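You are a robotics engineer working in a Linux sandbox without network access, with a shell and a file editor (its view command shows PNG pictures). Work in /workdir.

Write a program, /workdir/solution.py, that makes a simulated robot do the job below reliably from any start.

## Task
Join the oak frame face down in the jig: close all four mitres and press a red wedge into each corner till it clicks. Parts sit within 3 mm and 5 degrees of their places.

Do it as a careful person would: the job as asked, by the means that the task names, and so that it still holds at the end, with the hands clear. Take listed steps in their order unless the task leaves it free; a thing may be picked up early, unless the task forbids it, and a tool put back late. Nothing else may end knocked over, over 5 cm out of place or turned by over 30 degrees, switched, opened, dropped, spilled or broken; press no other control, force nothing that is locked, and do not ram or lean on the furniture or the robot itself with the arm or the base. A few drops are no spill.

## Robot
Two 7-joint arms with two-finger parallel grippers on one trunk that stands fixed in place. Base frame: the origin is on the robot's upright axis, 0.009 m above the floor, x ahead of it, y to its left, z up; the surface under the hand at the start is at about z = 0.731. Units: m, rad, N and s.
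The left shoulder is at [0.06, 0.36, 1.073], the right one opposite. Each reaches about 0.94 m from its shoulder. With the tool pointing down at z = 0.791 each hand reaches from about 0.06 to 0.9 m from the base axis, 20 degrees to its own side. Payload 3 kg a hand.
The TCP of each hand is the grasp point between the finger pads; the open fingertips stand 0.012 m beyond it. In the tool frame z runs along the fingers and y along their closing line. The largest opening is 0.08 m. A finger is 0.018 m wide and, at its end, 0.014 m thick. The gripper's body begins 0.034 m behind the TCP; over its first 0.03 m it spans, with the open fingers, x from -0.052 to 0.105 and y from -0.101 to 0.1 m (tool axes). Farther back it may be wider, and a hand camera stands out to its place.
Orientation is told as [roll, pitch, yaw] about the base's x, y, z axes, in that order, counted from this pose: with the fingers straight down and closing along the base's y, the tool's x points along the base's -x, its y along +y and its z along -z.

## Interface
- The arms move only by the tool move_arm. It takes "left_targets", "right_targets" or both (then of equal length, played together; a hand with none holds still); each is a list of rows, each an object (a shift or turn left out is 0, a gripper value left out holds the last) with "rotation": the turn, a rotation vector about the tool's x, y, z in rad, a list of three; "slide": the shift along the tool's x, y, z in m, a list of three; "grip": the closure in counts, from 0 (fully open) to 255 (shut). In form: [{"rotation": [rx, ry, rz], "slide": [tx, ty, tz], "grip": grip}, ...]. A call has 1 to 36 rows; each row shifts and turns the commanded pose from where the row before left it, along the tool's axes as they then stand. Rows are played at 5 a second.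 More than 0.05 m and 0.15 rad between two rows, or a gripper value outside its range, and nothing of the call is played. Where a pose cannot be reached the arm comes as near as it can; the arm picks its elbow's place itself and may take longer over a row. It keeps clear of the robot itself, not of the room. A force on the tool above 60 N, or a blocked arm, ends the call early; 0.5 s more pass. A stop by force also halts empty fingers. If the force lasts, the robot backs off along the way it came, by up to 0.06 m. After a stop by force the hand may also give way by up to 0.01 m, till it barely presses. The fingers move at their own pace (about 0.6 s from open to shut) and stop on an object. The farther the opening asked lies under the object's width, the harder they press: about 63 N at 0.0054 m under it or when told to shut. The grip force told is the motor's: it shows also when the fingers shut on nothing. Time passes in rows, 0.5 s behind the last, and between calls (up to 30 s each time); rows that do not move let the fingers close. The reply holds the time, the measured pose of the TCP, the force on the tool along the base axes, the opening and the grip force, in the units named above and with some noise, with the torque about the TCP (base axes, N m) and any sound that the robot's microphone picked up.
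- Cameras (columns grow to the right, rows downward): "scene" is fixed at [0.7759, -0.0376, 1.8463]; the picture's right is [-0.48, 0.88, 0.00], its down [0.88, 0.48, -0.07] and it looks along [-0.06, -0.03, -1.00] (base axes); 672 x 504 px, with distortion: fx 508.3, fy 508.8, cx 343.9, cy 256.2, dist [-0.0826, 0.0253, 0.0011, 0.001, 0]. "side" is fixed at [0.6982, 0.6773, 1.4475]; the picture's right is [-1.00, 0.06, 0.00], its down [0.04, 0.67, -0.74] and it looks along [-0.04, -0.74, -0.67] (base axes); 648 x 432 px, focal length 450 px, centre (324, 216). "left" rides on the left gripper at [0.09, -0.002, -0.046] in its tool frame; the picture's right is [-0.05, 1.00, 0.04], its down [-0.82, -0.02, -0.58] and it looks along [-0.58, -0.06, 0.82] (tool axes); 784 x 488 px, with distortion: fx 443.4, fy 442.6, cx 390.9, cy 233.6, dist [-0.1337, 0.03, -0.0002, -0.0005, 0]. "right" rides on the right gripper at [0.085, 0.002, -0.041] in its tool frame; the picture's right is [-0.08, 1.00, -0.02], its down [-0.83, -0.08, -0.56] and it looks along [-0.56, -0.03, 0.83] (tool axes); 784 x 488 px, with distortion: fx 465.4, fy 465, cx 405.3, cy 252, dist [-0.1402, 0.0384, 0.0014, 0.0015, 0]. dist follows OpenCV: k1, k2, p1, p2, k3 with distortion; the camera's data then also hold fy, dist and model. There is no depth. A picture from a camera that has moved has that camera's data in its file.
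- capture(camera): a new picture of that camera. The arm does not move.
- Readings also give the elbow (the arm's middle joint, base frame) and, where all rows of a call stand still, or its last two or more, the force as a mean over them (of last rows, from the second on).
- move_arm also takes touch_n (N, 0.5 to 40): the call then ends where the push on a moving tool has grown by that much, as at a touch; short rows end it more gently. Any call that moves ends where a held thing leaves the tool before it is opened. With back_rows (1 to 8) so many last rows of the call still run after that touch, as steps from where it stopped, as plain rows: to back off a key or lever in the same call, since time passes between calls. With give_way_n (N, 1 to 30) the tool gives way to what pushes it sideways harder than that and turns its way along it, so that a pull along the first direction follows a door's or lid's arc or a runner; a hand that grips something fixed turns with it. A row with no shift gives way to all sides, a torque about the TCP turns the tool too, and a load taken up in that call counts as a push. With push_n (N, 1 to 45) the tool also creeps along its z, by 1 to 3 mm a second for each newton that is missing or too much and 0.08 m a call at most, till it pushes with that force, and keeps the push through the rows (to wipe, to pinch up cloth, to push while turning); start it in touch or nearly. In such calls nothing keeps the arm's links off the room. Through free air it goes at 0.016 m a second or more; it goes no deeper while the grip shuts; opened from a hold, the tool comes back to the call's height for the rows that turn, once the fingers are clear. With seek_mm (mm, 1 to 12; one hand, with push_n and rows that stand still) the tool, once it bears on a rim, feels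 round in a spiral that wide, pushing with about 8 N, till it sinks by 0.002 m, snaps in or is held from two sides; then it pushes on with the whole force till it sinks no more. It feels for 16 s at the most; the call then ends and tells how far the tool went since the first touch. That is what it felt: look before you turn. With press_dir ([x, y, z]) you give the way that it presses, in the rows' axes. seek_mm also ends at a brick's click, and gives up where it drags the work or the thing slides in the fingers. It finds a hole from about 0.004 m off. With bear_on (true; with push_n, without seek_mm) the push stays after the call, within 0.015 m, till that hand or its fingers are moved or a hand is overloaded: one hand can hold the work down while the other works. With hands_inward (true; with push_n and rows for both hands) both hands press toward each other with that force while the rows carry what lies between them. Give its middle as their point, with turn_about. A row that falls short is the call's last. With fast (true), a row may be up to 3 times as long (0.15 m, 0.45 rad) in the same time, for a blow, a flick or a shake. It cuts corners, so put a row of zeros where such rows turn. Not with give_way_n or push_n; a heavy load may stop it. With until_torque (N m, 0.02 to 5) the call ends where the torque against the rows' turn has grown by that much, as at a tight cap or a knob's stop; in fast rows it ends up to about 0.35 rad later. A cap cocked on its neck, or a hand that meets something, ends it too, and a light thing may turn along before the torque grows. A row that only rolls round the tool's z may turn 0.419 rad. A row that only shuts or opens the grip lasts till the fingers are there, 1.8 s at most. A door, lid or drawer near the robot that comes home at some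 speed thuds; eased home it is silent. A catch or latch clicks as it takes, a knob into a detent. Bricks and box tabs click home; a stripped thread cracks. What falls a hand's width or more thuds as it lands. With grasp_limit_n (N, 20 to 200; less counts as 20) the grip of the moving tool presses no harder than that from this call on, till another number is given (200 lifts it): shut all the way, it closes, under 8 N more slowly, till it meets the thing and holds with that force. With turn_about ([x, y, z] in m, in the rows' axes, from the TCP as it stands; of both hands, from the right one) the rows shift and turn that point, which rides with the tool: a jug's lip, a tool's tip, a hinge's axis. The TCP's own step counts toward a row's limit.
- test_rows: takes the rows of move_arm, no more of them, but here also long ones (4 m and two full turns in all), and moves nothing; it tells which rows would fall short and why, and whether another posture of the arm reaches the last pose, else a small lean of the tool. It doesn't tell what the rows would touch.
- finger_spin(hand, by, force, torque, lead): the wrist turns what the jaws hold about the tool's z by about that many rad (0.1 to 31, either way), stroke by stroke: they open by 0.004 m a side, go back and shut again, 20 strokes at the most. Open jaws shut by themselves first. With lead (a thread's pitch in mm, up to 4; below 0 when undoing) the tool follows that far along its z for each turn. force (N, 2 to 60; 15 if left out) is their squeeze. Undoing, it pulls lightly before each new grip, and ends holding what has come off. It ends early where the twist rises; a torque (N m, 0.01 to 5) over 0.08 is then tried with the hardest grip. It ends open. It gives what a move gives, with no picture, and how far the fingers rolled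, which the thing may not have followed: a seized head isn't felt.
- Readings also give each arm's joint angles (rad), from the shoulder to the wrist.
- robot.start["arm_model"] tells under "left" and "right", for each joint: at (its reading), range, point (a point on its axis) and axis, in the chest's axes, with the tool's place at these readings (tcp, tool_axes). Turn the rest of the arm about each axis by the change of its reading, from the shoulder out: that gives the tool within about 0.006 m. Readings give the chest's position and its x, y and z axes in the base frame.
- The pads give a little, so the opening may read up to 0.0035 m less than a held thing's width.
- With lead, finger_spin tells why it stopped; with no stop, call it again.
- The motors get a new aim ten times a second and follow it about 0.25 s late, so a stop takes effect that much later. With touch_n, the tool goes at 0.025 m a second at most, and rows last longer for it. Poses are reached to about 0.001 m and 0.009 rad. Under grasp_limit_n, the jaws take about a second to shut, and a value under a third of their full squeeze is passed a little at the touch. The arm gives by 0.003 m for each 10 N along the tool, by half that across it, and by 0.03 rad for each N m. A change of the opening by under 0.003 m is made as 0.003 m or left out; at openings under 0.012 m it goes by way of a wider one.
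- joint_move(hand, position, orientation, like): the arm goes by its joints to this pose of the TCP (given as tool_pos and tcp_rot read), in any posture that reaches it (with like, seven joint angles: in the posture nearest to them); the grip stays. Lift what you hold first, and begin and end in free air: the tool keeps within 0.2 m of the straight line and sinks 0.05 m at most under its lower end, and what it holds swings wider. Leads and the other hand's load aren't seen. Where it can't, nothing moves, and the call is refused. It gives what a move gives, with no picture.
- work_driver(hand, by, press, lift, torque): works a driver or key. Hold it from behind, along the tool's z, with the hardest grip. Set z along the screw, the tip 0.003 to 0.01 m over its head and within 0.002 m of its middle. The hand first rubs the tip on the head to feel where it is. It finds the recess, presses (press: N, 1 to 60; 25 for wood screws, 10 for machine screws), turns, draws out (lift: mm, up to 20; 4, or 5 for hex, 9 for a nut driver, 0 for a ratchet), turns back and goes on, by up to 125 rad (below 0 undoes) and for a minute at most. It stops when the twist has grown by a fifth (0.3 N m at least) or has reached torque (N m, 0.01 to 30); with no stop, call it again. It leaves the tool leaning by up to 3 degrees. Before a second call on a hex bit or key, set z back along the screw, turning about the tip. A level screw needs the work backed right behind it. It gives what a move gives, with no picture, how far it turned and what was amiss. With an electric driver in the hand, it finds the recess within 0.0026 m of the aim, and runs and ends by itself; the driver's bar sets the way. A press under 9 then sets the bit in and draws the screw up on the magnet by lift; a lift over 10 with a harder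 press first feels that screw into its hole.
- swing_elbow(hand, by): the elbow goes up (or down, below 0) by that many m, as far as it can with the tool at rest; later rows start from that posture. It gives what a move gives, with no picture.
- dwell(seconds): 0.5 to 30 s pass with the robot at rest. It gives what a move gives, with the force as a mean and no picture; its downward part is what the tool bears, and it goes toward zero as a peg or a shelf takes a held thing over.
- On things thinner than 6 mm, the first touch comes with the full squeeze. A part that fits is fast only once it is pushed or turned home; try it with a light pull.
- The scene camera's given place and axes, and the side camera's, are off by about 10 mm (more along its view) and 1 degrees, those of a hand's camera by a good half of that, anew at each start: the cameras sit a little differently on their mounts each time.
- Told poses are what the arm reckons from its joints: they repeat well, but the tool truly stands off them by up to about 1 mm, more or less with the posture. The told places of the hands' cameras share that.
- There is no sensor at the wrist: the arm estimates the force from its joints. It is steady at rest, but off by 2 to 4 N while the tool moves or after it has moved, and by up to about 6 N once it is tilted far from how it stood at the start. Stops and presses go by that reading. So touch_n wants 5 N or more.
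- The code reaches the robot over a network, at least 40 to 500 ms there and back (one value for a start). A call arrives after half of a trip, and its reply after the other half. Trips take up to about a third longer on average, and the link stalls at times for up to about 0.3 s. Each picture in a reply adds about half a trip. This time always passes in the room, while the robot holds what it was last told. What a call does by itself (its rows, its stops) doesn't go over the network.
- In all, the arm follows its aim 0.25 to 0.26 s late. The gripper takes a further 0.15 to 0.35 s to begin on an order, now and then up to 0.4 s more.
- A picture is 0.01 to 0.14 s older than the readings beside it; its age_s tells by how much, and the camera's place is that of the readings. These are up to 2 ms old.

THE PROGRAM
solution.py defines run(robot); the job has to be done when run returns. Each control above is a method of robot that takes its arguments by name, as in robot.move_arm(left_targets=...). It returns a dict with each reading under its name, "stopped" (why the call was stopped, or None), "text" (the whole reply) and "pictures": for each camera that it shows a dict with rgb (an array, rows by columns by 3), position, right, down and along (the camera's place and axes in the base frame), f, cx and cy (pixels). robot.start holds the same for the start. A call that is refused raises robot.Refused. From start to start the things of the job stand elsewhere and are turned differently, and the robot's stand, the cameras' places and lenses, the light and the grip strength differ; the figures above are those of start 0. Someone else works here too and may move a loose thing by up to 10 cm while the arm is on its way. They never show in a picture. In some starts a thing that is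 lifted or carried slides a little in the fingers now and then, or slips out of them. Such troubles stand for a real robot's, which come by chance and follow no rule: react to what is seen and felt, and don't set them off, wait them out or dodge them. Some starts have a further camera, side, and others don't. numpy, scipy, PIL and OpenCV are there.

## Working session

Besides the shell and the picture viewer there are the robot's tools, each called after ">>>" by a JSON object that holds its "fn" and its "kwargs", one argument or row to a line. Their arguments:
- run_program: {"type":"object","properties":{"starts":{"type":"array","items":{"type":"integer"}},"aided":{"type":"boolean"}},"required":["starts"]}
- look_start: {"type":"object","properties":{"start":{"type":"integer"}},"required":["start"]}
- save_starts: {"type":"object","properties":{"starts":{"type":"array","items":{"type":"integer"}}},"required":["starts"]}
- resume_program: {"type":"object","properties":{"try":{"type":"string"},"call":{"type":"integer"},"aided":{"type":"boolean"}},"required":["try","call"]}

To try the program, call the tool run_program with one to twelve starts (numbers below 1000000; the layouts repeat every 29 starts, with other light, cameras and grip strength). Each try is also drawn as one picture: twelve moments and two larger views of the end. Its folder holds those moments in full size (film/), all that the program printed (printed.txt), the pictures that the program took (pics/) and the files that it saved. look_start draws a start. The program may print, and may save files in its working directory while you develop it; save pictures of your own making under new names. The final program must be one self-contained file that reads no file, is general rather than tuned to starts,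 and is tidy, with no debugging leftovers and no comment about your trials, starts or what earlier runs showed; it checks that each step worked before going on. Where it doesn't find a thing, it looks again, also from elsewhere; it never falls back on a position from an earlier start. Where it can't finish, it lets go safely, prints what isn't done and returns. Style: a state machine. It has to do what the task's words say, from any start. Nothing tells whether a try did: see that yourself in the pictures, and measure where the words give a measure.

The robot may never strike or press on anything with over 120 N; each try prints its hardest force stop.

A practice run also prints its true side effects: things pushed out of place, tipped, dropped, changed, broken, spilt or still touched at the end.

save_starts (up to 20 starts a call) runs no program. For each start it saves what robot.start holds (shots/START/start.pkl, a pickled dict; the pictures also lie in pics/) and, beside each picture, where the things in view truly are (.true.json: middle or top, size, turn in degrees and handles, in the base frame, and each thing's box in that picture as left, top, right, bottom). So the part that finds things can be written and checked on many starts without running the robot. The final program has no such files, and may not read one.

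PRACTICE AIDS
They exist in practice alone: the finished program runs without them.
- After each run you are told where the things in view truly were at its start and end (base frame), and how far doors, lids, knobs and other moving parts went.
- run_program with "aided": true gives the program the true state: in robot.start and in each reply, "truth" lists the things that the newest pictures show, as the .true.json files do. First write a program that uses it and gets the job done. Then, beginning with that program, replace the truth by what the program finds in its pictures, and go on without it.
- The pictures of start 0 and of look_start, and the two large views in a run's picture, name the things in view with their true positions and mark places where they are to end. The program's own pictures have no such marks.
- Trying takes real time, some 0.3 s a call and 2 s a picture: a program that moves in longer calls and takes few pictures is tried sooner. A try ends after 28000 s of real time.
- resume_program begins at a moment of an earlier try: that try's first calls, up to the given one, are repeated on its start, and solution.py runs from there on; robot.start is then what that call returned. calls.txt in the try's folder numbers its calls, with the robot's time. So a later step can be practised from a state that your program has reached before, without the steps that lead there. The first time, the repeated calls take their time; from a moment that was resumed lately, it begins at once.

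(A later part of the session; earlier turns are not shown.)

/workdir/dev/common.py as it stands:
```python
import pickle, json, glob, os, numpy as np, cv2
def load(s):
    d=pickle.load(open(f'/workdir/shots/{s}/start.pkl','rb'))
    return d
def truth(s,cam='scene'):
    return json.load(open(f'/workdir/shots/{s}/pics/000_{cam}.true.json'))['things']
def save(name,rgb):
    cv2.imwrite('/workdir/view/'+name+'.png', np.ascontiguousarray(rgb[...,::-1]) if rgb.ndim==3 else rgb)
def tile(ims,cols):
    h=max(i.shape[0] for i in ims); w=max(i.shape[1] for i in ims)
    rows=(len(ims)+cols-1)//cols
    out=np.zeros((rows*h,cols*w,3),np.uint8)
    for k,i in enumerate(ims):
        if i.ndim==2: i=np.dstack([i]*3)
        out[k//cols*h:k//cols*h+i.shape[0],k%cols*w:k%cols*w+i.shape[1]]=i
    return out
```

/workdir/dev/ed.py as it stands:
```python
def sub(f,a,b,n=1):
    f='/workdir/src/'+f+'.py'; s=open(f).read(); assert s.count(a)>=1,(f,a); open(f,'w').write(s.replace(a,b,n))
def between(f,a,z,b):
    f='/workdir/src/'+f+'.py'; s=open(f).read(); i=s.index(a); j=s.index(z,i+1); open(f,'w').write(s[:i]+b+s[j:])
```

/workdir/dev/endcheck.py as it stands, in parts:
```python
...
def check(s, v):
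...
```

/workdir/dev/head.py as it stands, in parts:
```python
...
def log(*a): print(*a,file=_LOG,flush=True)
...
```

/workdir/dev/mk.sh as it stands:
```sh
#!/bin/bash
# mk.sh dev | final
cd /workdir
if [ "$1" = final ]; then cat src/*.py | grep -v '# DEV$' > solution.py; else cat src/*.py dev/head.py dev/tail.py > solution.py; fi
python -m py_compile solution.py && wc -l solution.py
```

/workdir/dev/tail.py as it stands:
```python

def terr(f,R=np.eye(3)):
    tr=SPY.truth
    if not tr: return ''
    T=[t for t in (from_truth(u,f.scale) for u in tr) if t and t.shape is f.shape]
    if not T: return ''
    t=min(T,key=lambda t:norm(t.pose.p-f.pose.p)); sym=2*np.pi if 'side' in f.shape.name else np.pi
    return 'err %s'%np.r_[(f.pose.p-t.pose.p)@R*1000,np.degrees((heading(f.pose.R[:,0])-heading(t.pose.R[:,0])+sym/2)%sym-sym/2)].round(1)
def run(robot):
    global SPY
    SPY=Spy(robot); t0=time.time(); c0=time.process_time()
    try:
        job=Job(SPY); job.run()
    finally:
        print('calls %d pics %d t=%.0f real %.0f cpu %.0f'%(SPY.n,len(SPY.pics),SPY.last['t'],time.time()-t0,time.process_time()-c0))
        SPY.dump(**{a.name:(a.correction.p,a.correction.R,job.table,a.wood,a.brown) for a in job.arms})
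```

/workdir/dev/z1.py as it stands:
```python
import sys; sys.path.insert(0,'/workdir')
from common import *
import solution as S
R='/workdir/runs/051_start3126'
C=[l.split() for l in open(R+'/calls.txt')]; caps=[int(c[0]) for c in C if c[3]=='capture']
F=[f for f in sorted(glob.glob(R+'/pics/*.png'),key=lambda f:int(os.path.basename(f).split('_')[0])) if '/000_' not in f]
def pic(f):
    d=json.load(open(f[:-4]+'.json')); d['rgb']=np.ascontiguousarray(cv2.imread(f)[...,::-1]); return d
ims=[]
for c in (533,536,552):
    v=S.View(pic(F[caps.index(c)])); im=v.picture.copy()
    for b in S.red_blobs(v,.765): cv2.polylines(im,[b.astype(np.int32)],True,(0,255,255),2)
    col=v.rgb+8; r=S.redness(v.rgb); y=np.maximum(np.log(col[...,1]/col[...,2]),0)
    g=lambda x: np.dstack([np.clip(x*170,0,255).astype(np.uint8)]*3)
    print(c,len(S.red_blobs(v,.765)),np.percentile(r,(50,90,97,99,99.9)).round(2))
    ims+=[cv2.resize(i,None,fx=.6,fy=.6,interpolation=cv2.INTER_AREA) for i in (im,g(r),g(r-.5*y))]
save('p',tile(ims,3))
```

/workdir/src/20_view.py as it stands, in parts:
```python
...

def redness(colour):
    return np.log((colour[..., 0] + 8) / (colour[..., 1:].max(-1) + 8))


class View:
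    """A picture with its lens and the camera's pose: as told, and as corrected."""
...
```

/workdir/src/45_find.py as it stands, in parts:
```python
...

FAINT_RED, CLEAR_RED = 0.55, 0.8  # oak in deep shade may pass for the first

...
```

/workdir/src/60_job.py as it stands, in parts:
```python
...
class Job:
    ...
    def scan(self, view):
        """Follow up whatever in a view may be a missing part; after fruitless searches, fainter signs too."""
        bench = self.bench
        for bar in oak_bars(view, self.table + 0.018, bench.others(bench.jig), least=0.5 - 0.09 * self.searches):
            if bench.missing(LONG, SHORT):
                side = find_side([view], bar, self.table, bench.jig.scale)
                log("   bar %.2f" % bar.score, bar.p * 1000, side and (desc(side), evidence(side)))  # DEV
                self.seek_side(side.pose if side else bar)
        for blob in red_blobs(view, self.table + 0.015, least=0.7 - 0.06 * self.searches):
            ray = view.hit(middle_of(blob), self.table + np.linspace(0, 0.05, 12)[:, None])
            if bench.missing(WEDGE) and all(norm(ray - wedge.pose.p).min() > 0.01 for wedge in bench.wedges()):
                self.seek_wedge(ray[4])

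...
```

```bash
cd /workdir/dev && python - <<'E'
import numpy as np
R=np.load('red2.npy'); R=R[R[:,-1]<.5]
for k in (0,.25):
    print('k',k)
    for c,name in enumerate(('false','loose','in pocket')):
        S=R[(R[:,0]==k)&(R[:,1]==c)]
        print('  ',name,len(S),[int((S[:,2]>t).sum()) for t in(.45,.5,.55,.6,.63,.7,.8)],np.percentile(S[:,2],[0,1,5,50,100]).round(2) if len(S) else '')
E
cat endcheck2.py | head -20
```

```text
k 0
   false 484 [444, 258, 150, 80, 66, 30, 14] [0.43 0.44 0.45 0.51 1.44]
   loose 3295 [3295, 3295, 3293, 3289, 3283, 3241, 3065] [0.53 0.68 0.77 1.07 1.68]
   in pocket 662 [662, 660, 654, 648, 645, 632, 588] [0.49 0.55 0.71 1.09 1.81]
k 0.25
   false 33 [33, 29, 27, 25, 21, 14, 11] [0.45 0.46 0.49 0.68 1.44]
   loose 3289 [3289, 3288, 3282, 3276, 3264, 3153, 2790] [0.49 0.64 0.72 0.99 1.65]
   in pocket 659 [658, 653, 645, 638, 631, 605, 533] [0.44 0.51 0.65 0.98 1.69]
from endcheck import check
from common import *
T='''3100 707 -135 760 -173 715 -201 772 7 798 -123 772 97 699 -68 772 -173 616 -146 772 -83 605 -77 777 -173 809 -192 777 7 622 -215 777 -84 792 -54 777 -83
3101 680 -41 742 -167 666 21 754 -167 765 -22 754 103 695 -103 754 13 596 -61 754 -77 578 3 758 13 753 43 758 103 783 -86 758 -167 608 -126 758 102
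3102 774 -84 757 -85 842 -78 770 95 765 11 770 -175 705 -90 770 -85 782 -179 770 5 837 20 774 95 710 -188 774 -85 693 7 774 -175 854 -176 774 -174
3103 735 -61 744 152 764 -5 755 152 812 -101 755 62 706 -117 755 -28 658 -21 755 -118 686 39 759 -28 625 -78 759 63 845 -44 759 62 784 -161 759 152
3104 707 -120 756 89 641 -119 768 -91 705 -211 768 -1 773 -122 768 89 708 -29 768 179 636 -213 772 89 774 -216 772 -1 778 -28 772 -91 639 -25 772 -1
3105 669 -207 746 175 676 -137 759 175 573 -198 758 -95 663 -277 759 -5 765 -216 759 85 775 -143 763 85 761 -289 763 175 577 -125 763 -6 563 -271 763 84
3106 684 14 754 82 756 4 767 81 670 -84 767 -8 612 25 767 -98 699 113 767 172 625 127 772 171 744 -99 772 -8 594 -76 772 81 775 105 772 -98
3107 611 -39 761 -4 607 -102 772 -4 697 -45 772 86 615 23 772 176 524 -34 772 -94 695 -111 777 176 704 20 777 -94 526 32 777 176 517 -99 777 -94
3108 614 -3 745 -83 679 5 757 97 604 87 757 -173 549 -10 757 -83 625 -92 757 7 536 82 762 -174 557 -102 762 -84 693 -87 762 -173 672 97 762 96
3109 587 -147 756 76 523 -131 768 -104 610 -58 768 166 652 -163 768 76 565 -235 768 -14 678 -72 772 -104 497 -221 772 -104 632 -255 772 166 543 -38 772 166
3110 722 -3 763 -15 740 63 775 165 812 -27 775 75 704 -68 775 -15 632 21 775 -105 796 -96 779 -15 833 41 779 75 648 91 779 -15 611 -46 779 -105
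3111 756 -104 758 -82 690 -112 770 -82 767 -193 770 7 820 -95 770 97 744 -14 770 -172 835 -187 775 -172 699 -205 775 -83 811 -2 775 -82 675 -20 775 -173
3112 656 -56 747 -96 725 -62 760 84 665 40 760 174 587 -49 760 -96 647 -151 760 -6 738 36 764 -95 719 -161 764 -5 574 -147 764 -97 593 50 764 -6
3113 665 -105 757 -92 594 -102 770 -92 668 -7 770 178 736 -107 770 88 662 -202 770 -2 587 -202 774 88 594 -2 774 178 736 -207 774 178 742 -6 774 -92
3114 731 -45 743 -73 795 -25 755 107 758 -134 755 17 666 -65 755 -73 703 44 755 -163 770 67 760 -73 635 26 760 17 826 -116 760 -163 691 -157 760 107
3115 652 -22 756 -91 587 -20 767 -91 651 -111 767 -1 718 -23 767 89 654 68 767 179 586 73 772 179 719 -116 772 179 723 70 772 -91 582 -113 772 -91
3116 752 -185 762 -174 760 -256 774 6 850 -175 774 96 745 -114 774 -174 655 -195 774 -84 861 -249 779 6 659 -270 779 -84 644 -121 779 6 845 -100 779 96
3117 672 -71 762 -76 605 -87 775 -76 694 -163 775 14 739 -54 775 104 649 22 775 -167 579 8 779 13 719 41 779 -76 625 -182 779 -76 765 -149 779 14
```

```bash
cd /workdir/dev && python - <<'E'
from ed import *
sub('20_view','''def redness(colour):
    return np.log((colour[..., 0] + 8) / (colour[..., 1:].max(-1) + 8))
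''','''def redness(colour):
    """How far red outweighs green and blue, less a share of the yellow that makes it the orange of oak."""
    red, green, blue = np.moveaxis(np.log(colour + 8), -1, 0)
    return red - np.maximum(green, blue) - 0.25 * np.maximum(green - blue, 0)
''')
sub('45_find','FAINT_RED, CLEAR_RED = 0.55, 0.8','FAINT_RED, CLEAR_RED = 0.5, 0.7')
sub('60_job','least=0.7 - 0.06 * self.searches','least=0.62 - 0.05 * self.searches')
E
./mk.sh final && sed -i 's/g(r-.5\*y)/g(r+.25*y)/' z1.py && python z1.py; grep -n "def save" -A4 common.py
```

```text
1886 solution.py
533 2 [0.16 0.34 0.38 0.41 1.28]
536 1 [0.16 0.32 0.37 0.41 1.26]
552 2 [0.16 0.33 0.37 0.61 1.22]
7:def save(name,rgb):
8-    cv2.imwrite('/workdir/view/'+name+'.png', np.ascontiguousarray(rgb[...,::-1]) if rgb.ndim==3 else rgb)
9-def tile(ims,cols):
10-    h=max(i.shape[0] for i in ims); w=max(i.shape[1] for i in ims)
11-    rows=(len(ims)+cols-1)//cols
```

View /workdir/view/p.png

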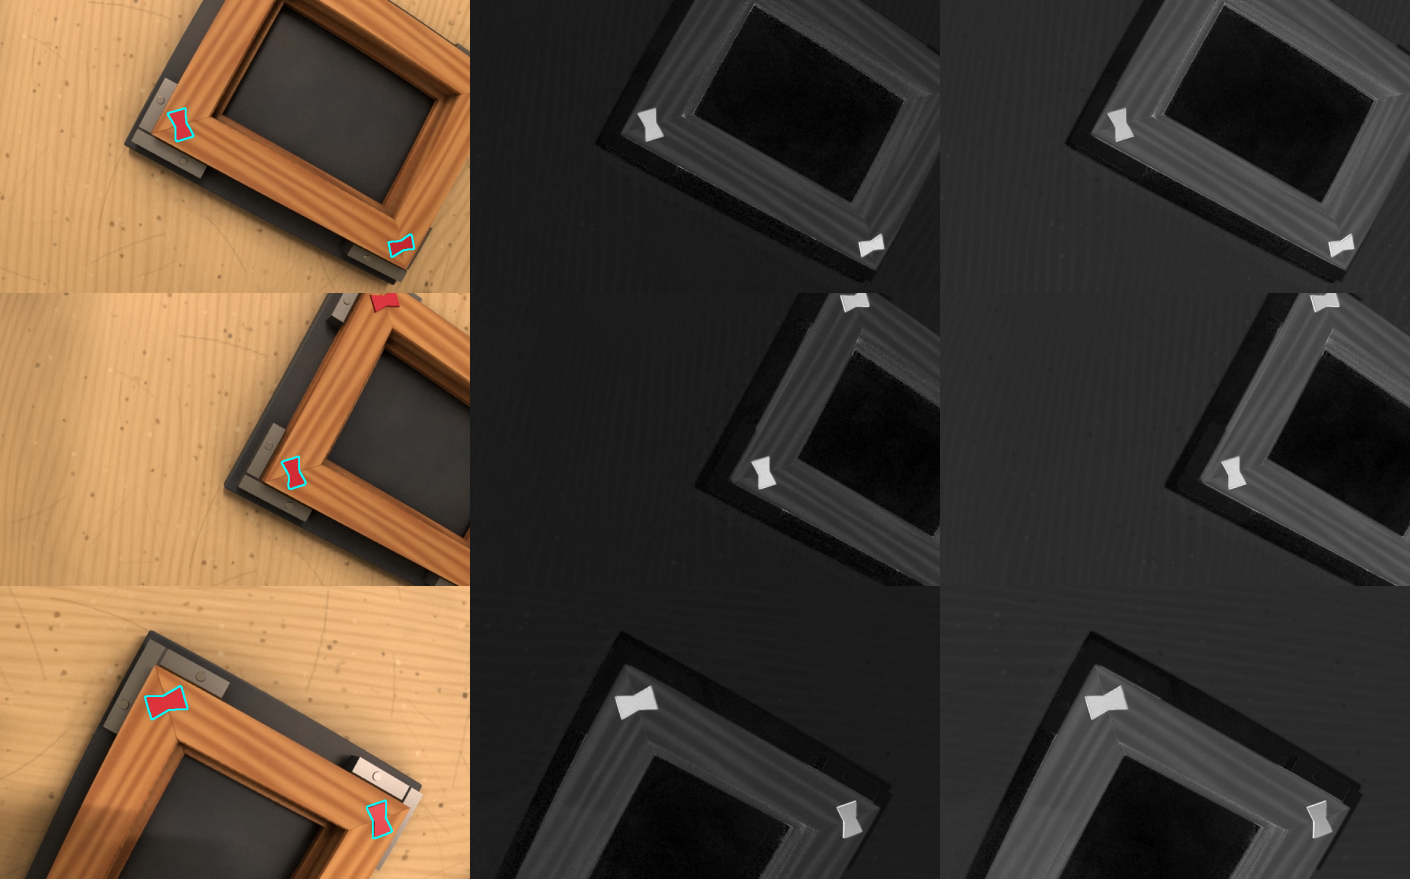

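```bash
cd /workdir && diff solution.py bak/solution_049.py; tail -25 dev/endcheck2.py; cat dev/lg.sh
```

```text
220,222c220
<     """How far red outweighs green and blue, less a share of the yellow that makes it the orange of oak."""
<     red, green, blue = np.moveaxis(np.log(colour + 8), -1, 0)
<     return red - np.maximum(green, blue) - 0.25 * np.maximum(green - blue, 0)
---
>     return np.log((colour[..., 0] + 8) / (colour[..., 1:].max(-1) + 8))
655c653
< FAINT_RED, CLEAR_RED = 0.5, 0.7  # oak in deep shade may pass for the first
---
> FAINT_RED, CLEAR_RED = 0.55, 0.8  # oak in deep shade may pass for the first
1479c1477
<         for blob in red_blobs(view, self.table + 0.015, least=0.62 - 0.05 * self.searches):
---
>         for blob in red_blobs(view, self.table + 0.015, least=0.7 - 0.06 * self.searches):
3110 722 -3 763 -15 740 63 775 165 812 -27 775 75 704 -68 775 -15 632 21 775 -105 796 -96 779 -15 833 41 779 75 648 91 779 -15 611 -46 779 -105
3111 756 -104 758 -82 690 -112 770 -82 767 -193 770 7 820 -95 770 97 744 -14 770 -172 835 -187 775 -172 699 -205 775 -83 811 -2 775 -82 675 -20 775 -173
3112 656 -56 747 -96 725 -62 760 84 665 40 760 174 587 -49 760 -96 647 -151 760 -6 738 36 764 -95 719 -161 764 -5 574 -147 764 -97 593 50 764 -6
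3113 665 -105 757 -92 594 -102 770 -92 668 -7 770 178 736 -107 770 88 662 -202 770 -2 587 -202 774 88 594 -2 774 178 736 -207 774 178 742 -6 774 -92
3114 731 -45 743 -73 795 -25 755 107 758 -134 755 17 666 -65 755 -73 703 44 755 -163 770 67 760 -73 635 26 760 17 826 -116 760 -163 691 -157 760 107
3115 652 -22 756 -91 587 -20 767 -91 651 -111 767 -1 718 -23 767 89 654 68 767 179 586 73 772 179 719 -116 772 179 723 70 772 -91 582 -113 772 -91
3116 752 -185 762 -174 760 -256 774 6 850 -175 774 96 745 -114 774 -174 655 -195 774 -84 861 -249 779 6 659 -270 779 -84 644 -121 779 6 845 -100 779 96
3117 672 -71 762 -76 605 -87 775 -76 694 -163 775 14 739 -54 775 104 649 22 775 -167 579 8 779 13 719 41 779 -76 625 -182 779 -76 765 -149 779 14
3118 633 -180 752 -85 565 -187 765 -85 624 -86 765 -174 702 -174 765 95 642 -274 765 5 571 -284 769 95 696 -77 769 -85 553 -90 769 -175 714 -271 769 6
3119 571 -202 744 13 555 -131 757 -167 668 -179 757 103 587 -272 757 13 475 -224 757 -77 687 -252 762 13 489 -298 762 103 455 -151 762 13 654 -105 762 102
3120 631 -41 761 -164 650 -107 774 16 722 -14 774 106 611 26 774 -164 539 -67 774 -74 557 -138 779 106 705 57 779 -74 746 -83 779 -164 516 2 779 -164
3121 677 -177 750 -82 740 -169 761 98 689 -263 761 8 615 -185 761 -82 666 -91 761 -172 731 -80 765 98 754 -257 765 7 600 -97 765 -173 624 -274 765 -82
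3122 707 -41 749 -93 636 -38 762 -93 703 -139 762 -3 779 -44 762 87 712 58 762 178 637 64 767 -2 778 -146 767 177 628 -139 767 87 787 58 767 -92
3123 711 -117 757 -16 694 -180 768 -16 626 -93 768 -106 730 -55 768 164 797 -142 768 74 781 -208 773 164 818 -78 773 74 642 -27 773 -16 605 -157 773 74
3124 673 -59 747 12 687 -122 759 12 586 -78 759 -78 660 4 759 -168 760 -40 759 102 748 26 763 -78 598 -144 763 -78 570 -12 763 -168 776 -106 763 -168
3125 626 -211 744 -104 559 -194 757 -104 649 -119 757 166 693 -227 757 76 603 -303 757 -14 580 -98 761 166 672 -323 761 166 720 -133 761 -104 533 -288 761 -104
3126 645 -173 744 -24 620 -230 755 -24 566 -139 755 -114 670 -116 755 156 723 -208 755 66 699 -269 759 156 537 -197 759 66 590 -78 759 -24 752 -149 759 -114
3127 623 -203 752 -167 638 -266 764 13 710 -182 764 103 609 -139 764 -167 536 -222 764 -77 728 -248 768 13 549 -289 768 103 698 -115 768 103 518 -157 768 13
3128 690 -64 755 -180 690 8 768 -180 788 -63 768 90 690 -135 768 0 592 -64 768 -90 589 -138 772 90 791 -138 772 -179 791 11 772 -90 589 11 772 -180'''
ims=[]
for l in T.split('\n'):
    s,*v=l.split(); check(s,np.array(v,float).reshape(-1,4)*[.001,.001,.001,1])
    f=sorted(glob.glob(f'/workdir/runs/0[45][901]_start{s}/film/*.png'))[-1]
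    im=cv2.resize(cv2.imread(f)[...,::-1],(320,240),interpolation=cv2.INTER_AREA); cv2.putText(im,s,(4,232),0,.6,(0,255,255),2); ims.append(im)
save('p',tile(ims,6))
#!/bin/bash
# lg.sh RUN : compact story of a log
grep -n -v '^  #' /workdir/runs/$1/log.txt | grep -vE ':(== (choose|sight_place|survey|pick|recover|lay_side|start_wedge|feel_wedge|press_wedge)|   (jig|seat|pocket|mouth|hover|lowered)|calib|jig guess|wedge 0)' | sed -E 's/ s=[0-9.]+//g; s/  +/ /g; s/\[ /[/g; s/(\.[0-9])[0-9]/\1/g' | cut -c1-${2:-170}
```

>>> {"fn": "run_program", "kwargs": {
  "starts": [3200,3201,3202,3203,3204,3205,3206,3207,3208,3209]
}}

```text
start 3200: the program ran to its end; ended at 741 s after 459 calls; force stops 0; side effects: none; picture: runs/052_start3200/film.png
truly, at the start (base frame, m): frame jig middle [0.665, -0.105, 0.757], turned -92.0 degrees; long oak side middle [0.747, 0.252, 0.764], turned 141.0 degrees; short oak side middle [0.694, -0.336, 0.764], turned 4.0 degrees; long oak side middle [0.617, 0.113, 0.764], turned -164.0 degrees; short oak side middle [0.739, -0.445, 0.764], turned 4.0 degrees; red corner wedge middle [0.599, -0.266, 0.75], turned -161.0 degrees; red corner wedge middle [0.766, -0.288, 0.759], turned -82.0 degrees; red corner wedge middle [0.711, -0.51, 0.759], turned 119.0 degrees; red corner wedge middle [0.602, -0.413, 0.759], turned -68.0 degrees; long side board middle [0.637, 0.169, 0.748], turned -95.0 degrees; short side board middle [0.68, -0.399, 0.748], turned -85.0 degrees
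truly, at the end (base frame, m): frame jig middle [0.665, -0.104, 0.757], turned -92.0 degrees; long oak side middle [0.594, -0.102, 0.77], turned -92.0 degrees; short oak side middle [0.668, -0.007, 0.77], turned 178.0 degrees; long oak side middle [0.736, -0.107, 0.77], turned 88.0 degrees; short oak side middle [0.662, -0.202, 0.77], turned -2.0 degrees; red corner wedge middle [0.587, -0.202, 0.774], turned 88.0 degrees; red corner wedge middle [0.594, -0.001, 0.774], turned 177.0 degrees; red corner wedge middle [0.736, -0.207, 0.774], turned 179.0 degrees; red corner wedge middle [0.742, -0.006, 0.774], turned -92.0 degrees
The frame is joined and all four wedges are home.

start 3201: the program ran to its end; ended at 716 s after 497 calls; force stops 0; side effects: none; picture: runs/052_start3201/film.png
truly, at the start (base frame, m): frame jig middle [0.73, -0.045, 0.743], turned -73.0 degrees; long oak side middle [0.676, 0.323, 0.75], turned -97.0 degrees; short oak side middle [0.851, -0.246, 0.75], turned -13.0 degrees; long oak side middle [0.827, -0.333, 0.75], turned -168.0 degrees; short oak side middle [0.764, 0.205, 0.75], turned -179.0 degrees; red corner wedge middle [0.613, 0.312, 0.745], turned -116.0 degrees; red corner wedge middle [0.618, 0.233, 0.745], turned 111.0 degrees; red corner wedge middle [0.643, 0.124, 0.745], turned -152.0 degrees; red corner wedge middle [0.706, 0.131, 0.745], turned 158.0 degrees; long side board middle [0.806, -0.314, 0.734], turned -67.0 degrees; short side board middle [0.71, 0.232, 0.734], turned -75.0 degrees
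truly, at the end (base frame, m): frame jig middle [0.73, -0.045, 0.743], turned -73.0 degrees; long oak side middle [0.795, -0.025, 0.755], turned 107.0 degrees; short oak side middle [0.758, -0.133, 0.755], turned 17.0 degrees; long oak side middle [0.666, -0.065, 0.755], turned -73.0 degrees; short oak side middle [0.703, 0.044, 0.755], turned -163.0 degrees; red corner wedge middle [0.77, 0.067, 0.76], turned -73.0 degrees; red corner wedge middle [0.635, 0.026, 0.76], turned 17.0 degrees; red corner wedge middle [0.826, -0.116, 0.76], turned -163.0 degrees; red corner wedge middle [0.691, -0.157, 0.76], turned 108.0 degrees
lay_side: stopped in row 3 (right hand): the held thing left the tool; the commanded pose is now the measured one
The frame is joined and all four wedges are home.

start 3202: the program ran to its end; ended at 787 s after 509 calls; force stops 0; side effects: none; picture: runs/052_start3202/film.png
truly, at the start (base frame, m): frame jig middle [0.652, -0.022, 0.756], turned -91.0 degrees; long oak side middle [0.674, 0.326, 0.763], turned 78.0 degrees; short oak side middle [0.773, -0.229, 0.762], turned 174.0 degrees; long oak side middle [0.538, 0.186, 0.763], turned 46.0 degrees; short oak side middle [0.79, -0.345, 0.762], turned 143.0 degrees; red corner wedge middle [0.772, -0.187, 0.758], turned 52.0 degrees; red corner wedge middle [0.658, -0.219, 0.758], turned 86.0 degrees; red corner wedge middle [0.696, -0.294, 0.758], turned 141.0 degrees; red corner wedge middle [0.667, -0.407, 0.749], turned -59.0 degrees; short side board middle [0.74, -0.288, 0.747], turned -93.0 degrees
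truly, at the end (base frame, m): frame jig middle [0.652, -0.023, 0.756], turned -91.0 degrees; long oak side middle [0.586, -0.021, 0.767], turned -91.0 degrees; short oak side middle [0.649, -0.113, 0.767], turned -1.0 degrees; long oak side middle [0.717, -0.024, 0.767], turned 89.0 degrees; short oak side middle [0.654, 0.067, 0.767], turned 179.0 degrees; red corner wedge middle [0.586, 0.072, 0.772], turned -1.0 degrees; red corner wedge middle [0.723, 0.068, 0.772], turned 88.0 degrees; red corner wedge middle [0.718, -0.117, 0.772], turned -2.0 degrees; red corner wedge middle [0.581, -0.113, 0.772], turned 89.0 degrees
The frame is joined and all four wedges are home.

start 3203: the program ran to its end; ended at 926 s after 524 calls; force stops 0; side effects: none; picture: runs/052_start3203/film.png
truly, at the start (base frame, m): frame jig middle [0.752, -0.185, 0.762], turned -174.0 degrees; long oak side middle [0.758, -0.493, 0.768], turned -157.0 degrees; short oak side middle [0.666, 0.061, 0.769], turned -11.0 degrees; long oak side middle [0.764, -0.384, 0.768], turned 180.0 degrees; short oak side middle [0.682, 0.16, 0.769], turned 152.0 degrees; red corner wedge middle [0.608, 0.02, 0.764], turned 149.0 degrees; red corner wedge middle [0.681, 0.204, 0.764], turned 107.0 degrees; red corner wedge middle [0.801, 0.16, 0.764], turned 172.0 degrees; red corner wedge middle [0.666, 0.007, 0.764], turned -144.0 degrees; short side board middle [0.704, 0.099, 0.753], turned 82.0 degrees; long side board middle [0.73, -0.476, 0.752], turned 93.0 degrees
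truly, at the end (base frame, m): frame jig middle [0.752, -0.185, 0.762], turned -174.0 degrees; long oak side middle [0.76, -0.256, 0.774], turned 6.0 degrees; short oak side middle [0.85, -0.174, 0.774], turned 96.0 degrees; long oak side middle [0.745, -0.114, 0.774], turned -174.0 degrees; short oak side middle [0.655, -0.195, 0.774], turned -84.0 degrees; red corner wedge middle [0.861, -0.248, 0.779], turned 7.0 degrees; red corner wedge middle [0.644, -0.121, 0.779], turned 6.0 degrees; red corner wedge middle [0.66, -0.27, 0.779], turned 96.0 degrees; red corner wedge middle [0.845, -0.1, 0.779], turned 96.0 degrees
The frame is joined and all four wedges are home.

start 3204: the program ran to its end; ended at 671 s after 443 calls; force stops 0; side effects: none; picture: runs/052_start3204/film.png
truly, at the start (base frame, m): frame jig middle [0.672, -0.071, 0.762], turned -76.0 degrees; long oak side middle [0.654, 0.277, 0.77], turned -62.0 degrees; short oak side middle [0.81, -0.281, 0.769], turned 33.0 degrees; long oak side middle [0.555, 0.111, 0.77], turned -165.0 degrees; short oak side middle [0.755, -0.439, 0.769], turned -10.0 degrees; red corner wedge middle [0.623, -0.43, 0.764], turned 74.0 degrees; red corner wedge middle [0.698, -0.342, 0.764], turned -3.0 degrees; red corner wedge middle [0.705, -0.479, 0.764], turned -84.0 degrees; red corner wedge middle [0.645, -0.475, 0.764], turned -55.0 degrees; long side board middle [0.624, 0.207, 0.754], turned -86.0 degrees; short side board middle [0.728, -0.374, 0.753], turned -93.0 degrees
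truly, at the end (base frame, m): frame jig middle [0.672, -0.071, 0.762], turned -76.0 degrees; long oak side middle [0.605, -0.087, 0.775], turned -77.0 degrees; short oak side middle [0.694, -0.163, 0.775], turned 14.0 degrees; long oak side middle [0.739, -0.054, 0.775], turned 103.0 degrees; short oak side middle [0.65, 0.022, 0.775], turned -166.0 degrees; red corner wedge middle [0.764, -0.149, 0.779], turned -167.0 degrees; red corner wedge middle [0.579, 0.008, 0.779], turned -166.0 degrees; red corner wedge middle [0.719, 0.041, 0.779], turned -76.0 degrees; red corner wedge middle [0.624, -0.182, 0.779], turned -77.0 degrees
The frame is joined and all four wedges are home.

start 3205: the program ran to its end; ended at 1237 s after 794 calls; force stops 0; side effects: none; picture: runs/052_start3205/film.png
truly, at the start (base frame, m): frame jig middle [0.633, -0.181, 0.752], turned -85.0 degrees; long oak side middle [0.655, -0.392, 0.759], turned -157.0 degrees; short oak side middle [0.753, 0.153, 0.759], turned 6.0 degrees; long oak side middle [0.627, -0.52, 0.759], turned -156.0 degrees; short oak side middle [0.742, 0.065, 0.759], turned 170.0 degrees; red corner wedge middle [0.622, 0.142, 0.754], turned -132.0 degrees; red corner wedge middle [0.629, 0.021, 0.754], turned -92.0 degrees; red corner wedge middle [0.738, 0.197, 0.754], turned 164.0 degrees; red corner wedge middle [0.744, 0.013, 0.754], turned -74.0 degrees; short side board middle [0.702, 0.113, 0.743], turned -97.0 degrees; long side board middle [0.658, -0.476, 0.743], turned -91.0 degrees
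truly, at the end (base frame, m): frame jig middle [0.628, -0.184, 0.752], turned -86.0 degrees; long oak side middle [0.559, -0.188, 0.765], turned -86.0 degrees; short oak side middle [0.622, -0.09, 0.765], turned -176.0 degrees; long oak side middle [0.697, -0.179, 0.765], turned 94.0 degrees; short oak side middle [0.634, -0.278, 0.765], turned 4.0 degrees; red corner wedge middle [0.563, -0.285, 0.769], turned 94.0 degrees; red corner wedge middle [0.694, -0.082, 0.769], turned -86.0 degrees; red corner wedge middle [0.55, -0.091, 0.769], turned 4.0 degrees; red corner wedge middle [0.706, -0.276, 0.769], turned 3.0 degrees
start_wedge: stopped (right hand): the held thing left the tool; the commanded pose is now the measured one
feel_wedge: a wedge does not click and seems to be upside down
The frame is joined and all four wedges are home.

start 3206: the program ran to its end; ended at 762 s after 513 calls; force stops 0; side effects: none; picture: runs/052_start3206/film.png
truly, at the start (base frame, m): frame jig middle [0.571, -0.202, 0.744], turned 13.0 degrees; long oak side middle [0.73, -0.482, 0.752], turned -25.0 degrees; short oak side middle [0.737, -0.409, 0.752], turned 1.0 degrees; long oak side middle [0.614, 0.09, 0.752], turned 155.0 degrees; short oak side middle [0.71, 0.179, 0.752], turned -7.0 degrees; red corner wedge middle [0.767, 0.04, 0.747], turned -121.0 degrees; red corner wedge middle [0.73, -0.579, 0.737], turned 29.0 degrees; red corner wedge middle [0.822, 0.102, 0.747], turned 45.0 degrees; red corner wedge middle [0.573, -0.565, 0.747], turned 120.0 degrees; short side board middle [0.721, 0.104, 0.735], turned 62.0 degrees; long side board middle [0.676, -0.473, 0.735], turned 109.0 degrees
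truly, at the end (base frame, m): frame jig middle [0.571, -0.202, 0.744], turned 13.0 degrees; long oak side middle [0.555, -0.131, 0.757], turned -167.0 degrees; short oak side middle [0.667, -0.179, 0.757], turned 103.0 degrees; long oak side middle [0.587, -0.272, 0.757], turned 13.0 degrees; short oak side middle [0.475, -0.224, 0.757], turned -77.0 degrees; red corner wedge middle [0.687, -0.252, 0.762], turned 13.0 degrees; red corner wedge middle [0.489, -0.298, 0.762], turned 103.0 degrees; red corner wedge middle [0.455, -0.151, 0.762], turned 13.0 degrees; red corner wedge middle [0.654, -0.105, 0.762], turned 103.0 degrees
lay_side: stopped in row 3 (right hand): the held thing left the tool; the commanded pose is now the measured one
lay_side: stopped in row 3 (right hand): the held thing left the tool; the commanded pose is now the measured one
The frame is joined and all four wedges are home.

start 3207: the program ran to its end; ended at 731 s after 466 calls; force stops 0; side effects: none; picture: runs/052_start3207/film.png
truly, at the start (base frame, m): frame jig middle [0.631, -0.041, 0.761], turned -164.0 degrees; long oak side middle [0.547, 0.261, 0.768], turned 82.0 degrees; short oak side middle [0.766, -0.21, 0.769], turned -17.0 degrees; long oak side middle [0.63, 0.238, 0.768], turned 67.0 degrees; short oak side middle [0.742, -0.325, 0.769], turned -170.0 degrees; red corner wedge middle [0.634, -0.231, 0.764], turned 60.0 degrees; red corner wedge middle [0.717, -0.408, 0.764], turned -85.0 degrees; red corner wedge middle [0.639, -0.406, 0.764], turned -111.0 degrees; red corner wedge middle [0.778, -0.374, 0.764], turned -163.0 degrees; long side board middle [0.585, 0.248, 0.752], turned -37.0 degrees; short side board middle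 [0.72, -0.305, 0.753], turned -68.0 degrees
truly, at the end (base frame, m): frame jig middle [0.631, -0.041, 0.761], turned -164.0 degrees; long oak side middle [0.65, -0.108, 0.774], turned 16.0 degrees; short oak side middle [0.722, -0.014, 0.774], turned 106.0 degrees; long oak side middle [0.611, 0.026, 0.774], turned -164.0 degrees; short oak side middle [0.539, -0.068, 0.774], turned -74.0 degrees; red corner wedge middle [0.705, 0.057, 0.779], turned -74.0 degrees; red corner wedge middle [0.556, -0.138, 0.779], turned -73.0 degrees; red corner wedge middle [0.746, -0.083, 0.779], turned -163.0 degrees; red corner wedge middle [0.516, 0.001, 0.779], turned -163.0 degrees
pick: the wedge is not where it was
The frame is joined and all four wedges are home.

start 3208: the program ran to its end; ended at 775 s after 490 calls; force stops 0; side effects: none; picture: runs/052_start3208/film.png
truly, at the start (base frame, m): frame jig middle [0.677, -0.177, 0.75], turned -82.0 degrees; long oak side middle [0.644, -0.531, 0.757], turned 2.0 degrees; short oak side middle [0.677, 0.098, 0.756], turned 36.0 degrees; long oak side middle [0.672, -0.454, 0.757], turned -3.0 degrees; short oak side middle [0.659, 0.153, 0.756], turned 21.0 degrees; red corner wedge middle [0.622, -0.354, 0.744], turned 47.0 degrees; red corner wedge middle [0.687, -0.358, 0.744], turned 5.0 degrees; red corner wedge middle [0.633, 0.214, 0.752], turned 110.0 degrees; red corner wedge middle [0.823, 0.214, 0.752], turned -18.0 degrees; short side board middle [0.721, 0.121, 0.742], turned 92.0 degrees; long side board middle [0.669, -0.479, 0.742], turned 81.0 degrees
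truly, at the end (base frame, m): frame jig middle [0.677, -0.177, 0.75], turned -82.0 degrees; long oak side middle [0.739, -0.168, 0.761], turned 98.0 degrees; short oak side middle [0.688, -0.263, 0.761], turned 8.0 degrees; long oak side middle [0.614, -0.185, 0.761], turned -82.0 degrees; short oak side middle [0.665, -0.091, 0.761], turned -172.0 degrees; red corner wedge middle [0.73, -0.079, 0.765], turned 98.0 degrees; red corner wedge middle [0.754, -0.257, 0.765], turned 7.0 degrees; red corner wedge middle [0.599, -0.097, 0.765], turned 7.0 degrees; red corner wedge middle [0.623, -0.274, 0.765], turned 98.0 degrees
The frame is joined and all four wedges are home.

start 3209: the program ran to its end; ended at 836 s after 472 calls; force stops 0; side effects: none; picture: runs/052_start3209/film.png
truly, at the start (base frame, m): frame jig middle [0.707, -0.041, 0.749], turned -93.0 degrees; long oak side middle [0.57, 0.254, 0.756], turned -165.0 degrees; short oak side middle [0.798, -0.32, 0.755], turned 6.0 degrees; long oak side middle [0.596, 0.171, 0.756], turned -169.0 degrees; short oak side middle [0.792, -0.4, 0.755], turned -26.0 degrees; red corner wedge middle [0.837, -0.219, 0.742], turned 49.0 degrees; red corner wedge middle [0.653, -0.366, 0.75], turned -34.0 degrees; red corner wedge middle [0.764, -0.213, 0.742], turned -127.0 degrees; red corner wedge middle [0.66, -0.294, 0.75], turned 57.0 degrees; long side board middle [0.605, 0.223, 0.74], turned -78.0 degrees; short side board middle [0.748, -0.369, 0.739], turned -92.0 degrees
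truly, at the end (base frame, m): frame jig middle [0.708, -0.041, 0.749], turned -93.0 degrees; long oak side middle [0.636, -0.037, 0.762], turned -93.0 degrees; short oak side middle [0.703, -0.139, 0.762], turned -2.0 degrees; long oak side middle [0.78, -0.044, 0.762], turned 87.0 degrees; short oak side middle [0.712, 0.058, 0.762], turned 177.0 degrees; red corner wedge middle [0.787, 0.058, 0.767], turned 88.0 degrees; red corner wedge middle [0.778, -0.145, 0.767], turned 178.0 degrees; red corner wedge middle [0.628, -0.139, 0.767], turned 87.0 degrees; red corner wedge middle [0.637, 0.065, 0.767], turned -2.0 degrees
The frame is joined and all four wedges are home.
```

```bash
cd /workdir && cp solution.py bak/solution_052.py && cp -r src bak/src_052 && cd dev && cat > endcheck3.py <<'E'
from endcheck import check
from common import *
import sys
T=open('ends3.txt').read().strip()
ims=[]
for l in T.split('\n')[int(sys.argv[1]):]:
    s,*v=l.split(); check(s,np.array(v,float).reshape(-1,4)*[.001,.001,.001,1])
    f=sorted(glob.glob(f'/workdir/runs/05*_start{s}/film/*.png'))[-1]
    im=cv2.resize(cv2.imread(f)[...,::-1],(448,336),interpolation=cv2.INTER_AREA); cv2.putText(im,s,(4,328),0,.6,(0,255,255),2); ims.append(im)
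save('p',tile(ims,4))
E
cat > ends3.txt <<'E'
3200 665 -104 757 -92 594 -102 770 -92 668 -7 770 178 736 -107 770 88 662 -202 770 -2 587 -202 774 88 594 -1 774 177 736 -207 774 179 742 -6 774 -92
3201 730 -45 743 -73 795 -25 755 107 758 -133 755 17 666 -65 755 -73 703 44 755 -163 770 67 760 -73 635 26 760 17 826 -116 760 -163 691 -157 760 108
3202 652 -23 756 -91 586 -21 767 -91 649 -113 767 -1 717 -24 767 89 654 67 767 179 586 72 772 -1 723 68 772 88 718 -117 772 -2 581 -113 772 89
3203 752 -185 762 -174 760 -256 774 6 850 -174 774 96 745 -114 774 -174 655 -195 774 -84 861 -248 779 7 644 -121 779 6 660 -270 779 96 845 -100 779 96
3204 672 -71 762 -76 605 -87 775 -77 694 -163 775 14 739 -54 775 103 650 22 775 -166 764 -149 779 -167 579 8 779 -166 719 41 779 -76 624 -182 779 -77
3205 628 -184 752 -86 559 -188 765 -86 622 -90 765 -176 697 -179 765 94 634 -278 765 4 563 -285 769 94 694 -82 769 -86 550 -91 769 4 706 -276 769 3
3206 571 -202 744 13 555 -131 757 -167 667 -179 757 103 587 -272 757 13 475 -224 757 -77 687 -252 762 13 489 -298 762 103 455 -151 762 13 654 -105 762 103
3207 631 -41 761 -164 650 -108 774 16 722 -14 774 106 611 26 774 -164 539 -68 774 -74 705 57 779 -74 556 -138 779 -73 746 -83 779 -163 516 1 779 -163
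3208 677 -177 750 -82 739 -168 761 98 688 -263 761 8 614 -185 761 -82 665 -91 761 -172 730 -79 765 98 754 -257 765 7 599 -97 765 7 623 -274 765 98
3209 708 -41 749 -93 636 -37 762 -93 703 -139 762 -2 780 -44 762 87 712 58 762 177 787 58 767 88 778 -145 767 178 628 -139 767 87 637 65 767 -2
E
python endcheck3.py 0; df -h /workdir | tail -1; free -g
```

```text
3200 scale 1.060 max xy off 0.6 mm, max turn off 1 deg side z [13. 13. 13. 13.] wedge above side [4. 4. 4. 4.]
3201 scale 1.007 max xy off 1.0 mm, max turn off 1 deg side z [12. 12. 12. 12.] wedge above side [5. 5. 5. 5.]
3202 scale 0.977 max xy off 1.0 mm, max turn off 1 deg side z [11. 11. 11. 11.] wedge above side [5. 5. 5. 5.]
3203 scale 1.065 max xy off 0.8 mm, max turn off 1 deg side z [12. 12. 12. 12.] wedge above side [5. 5. 5. 5.]
3204 scale 1.029 max xy off 1.2 mm, max turn off 1 deg side z [13. 13. 13. 13.] wedge above side [4. 4. 4. 4.]
3205 scale 1.025 max xy off 0.9 mm, max turn off 1 deg side z [13. 13. 13. 13.] wedge above side [4. 4. 4. 4.]
3206 scale 1.074 max xy off 0.9 mm, max turn off 0 deg side z [13. 13. 13. 13.] wedge above side [5. 5. 5. 5.]
3207 scale 1.039 max xy off 0.8 mm, max turn off 1 deg side z [13. 13. 13. 13.] wedge above side [5. 5. 5. 5.]
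3208 scale 0.943 max xy off 0.9 mm, max turn off 1 deg side z [11. 11. 11. 11.] wedge above side [4. 4. 4. 4.]
3209 scale 1.073 max xy off 1.2 mm, max turn off 1 deg side z [13. 13. 13. 13.] wedge above side [5. 5. 5. 5.]
/dev/vda        252G   21G   61G  26% /
               total        used        free      shared  buff/cache   available
Mem:               3           0           3           0           0           3
Swap:              0           0           0
```

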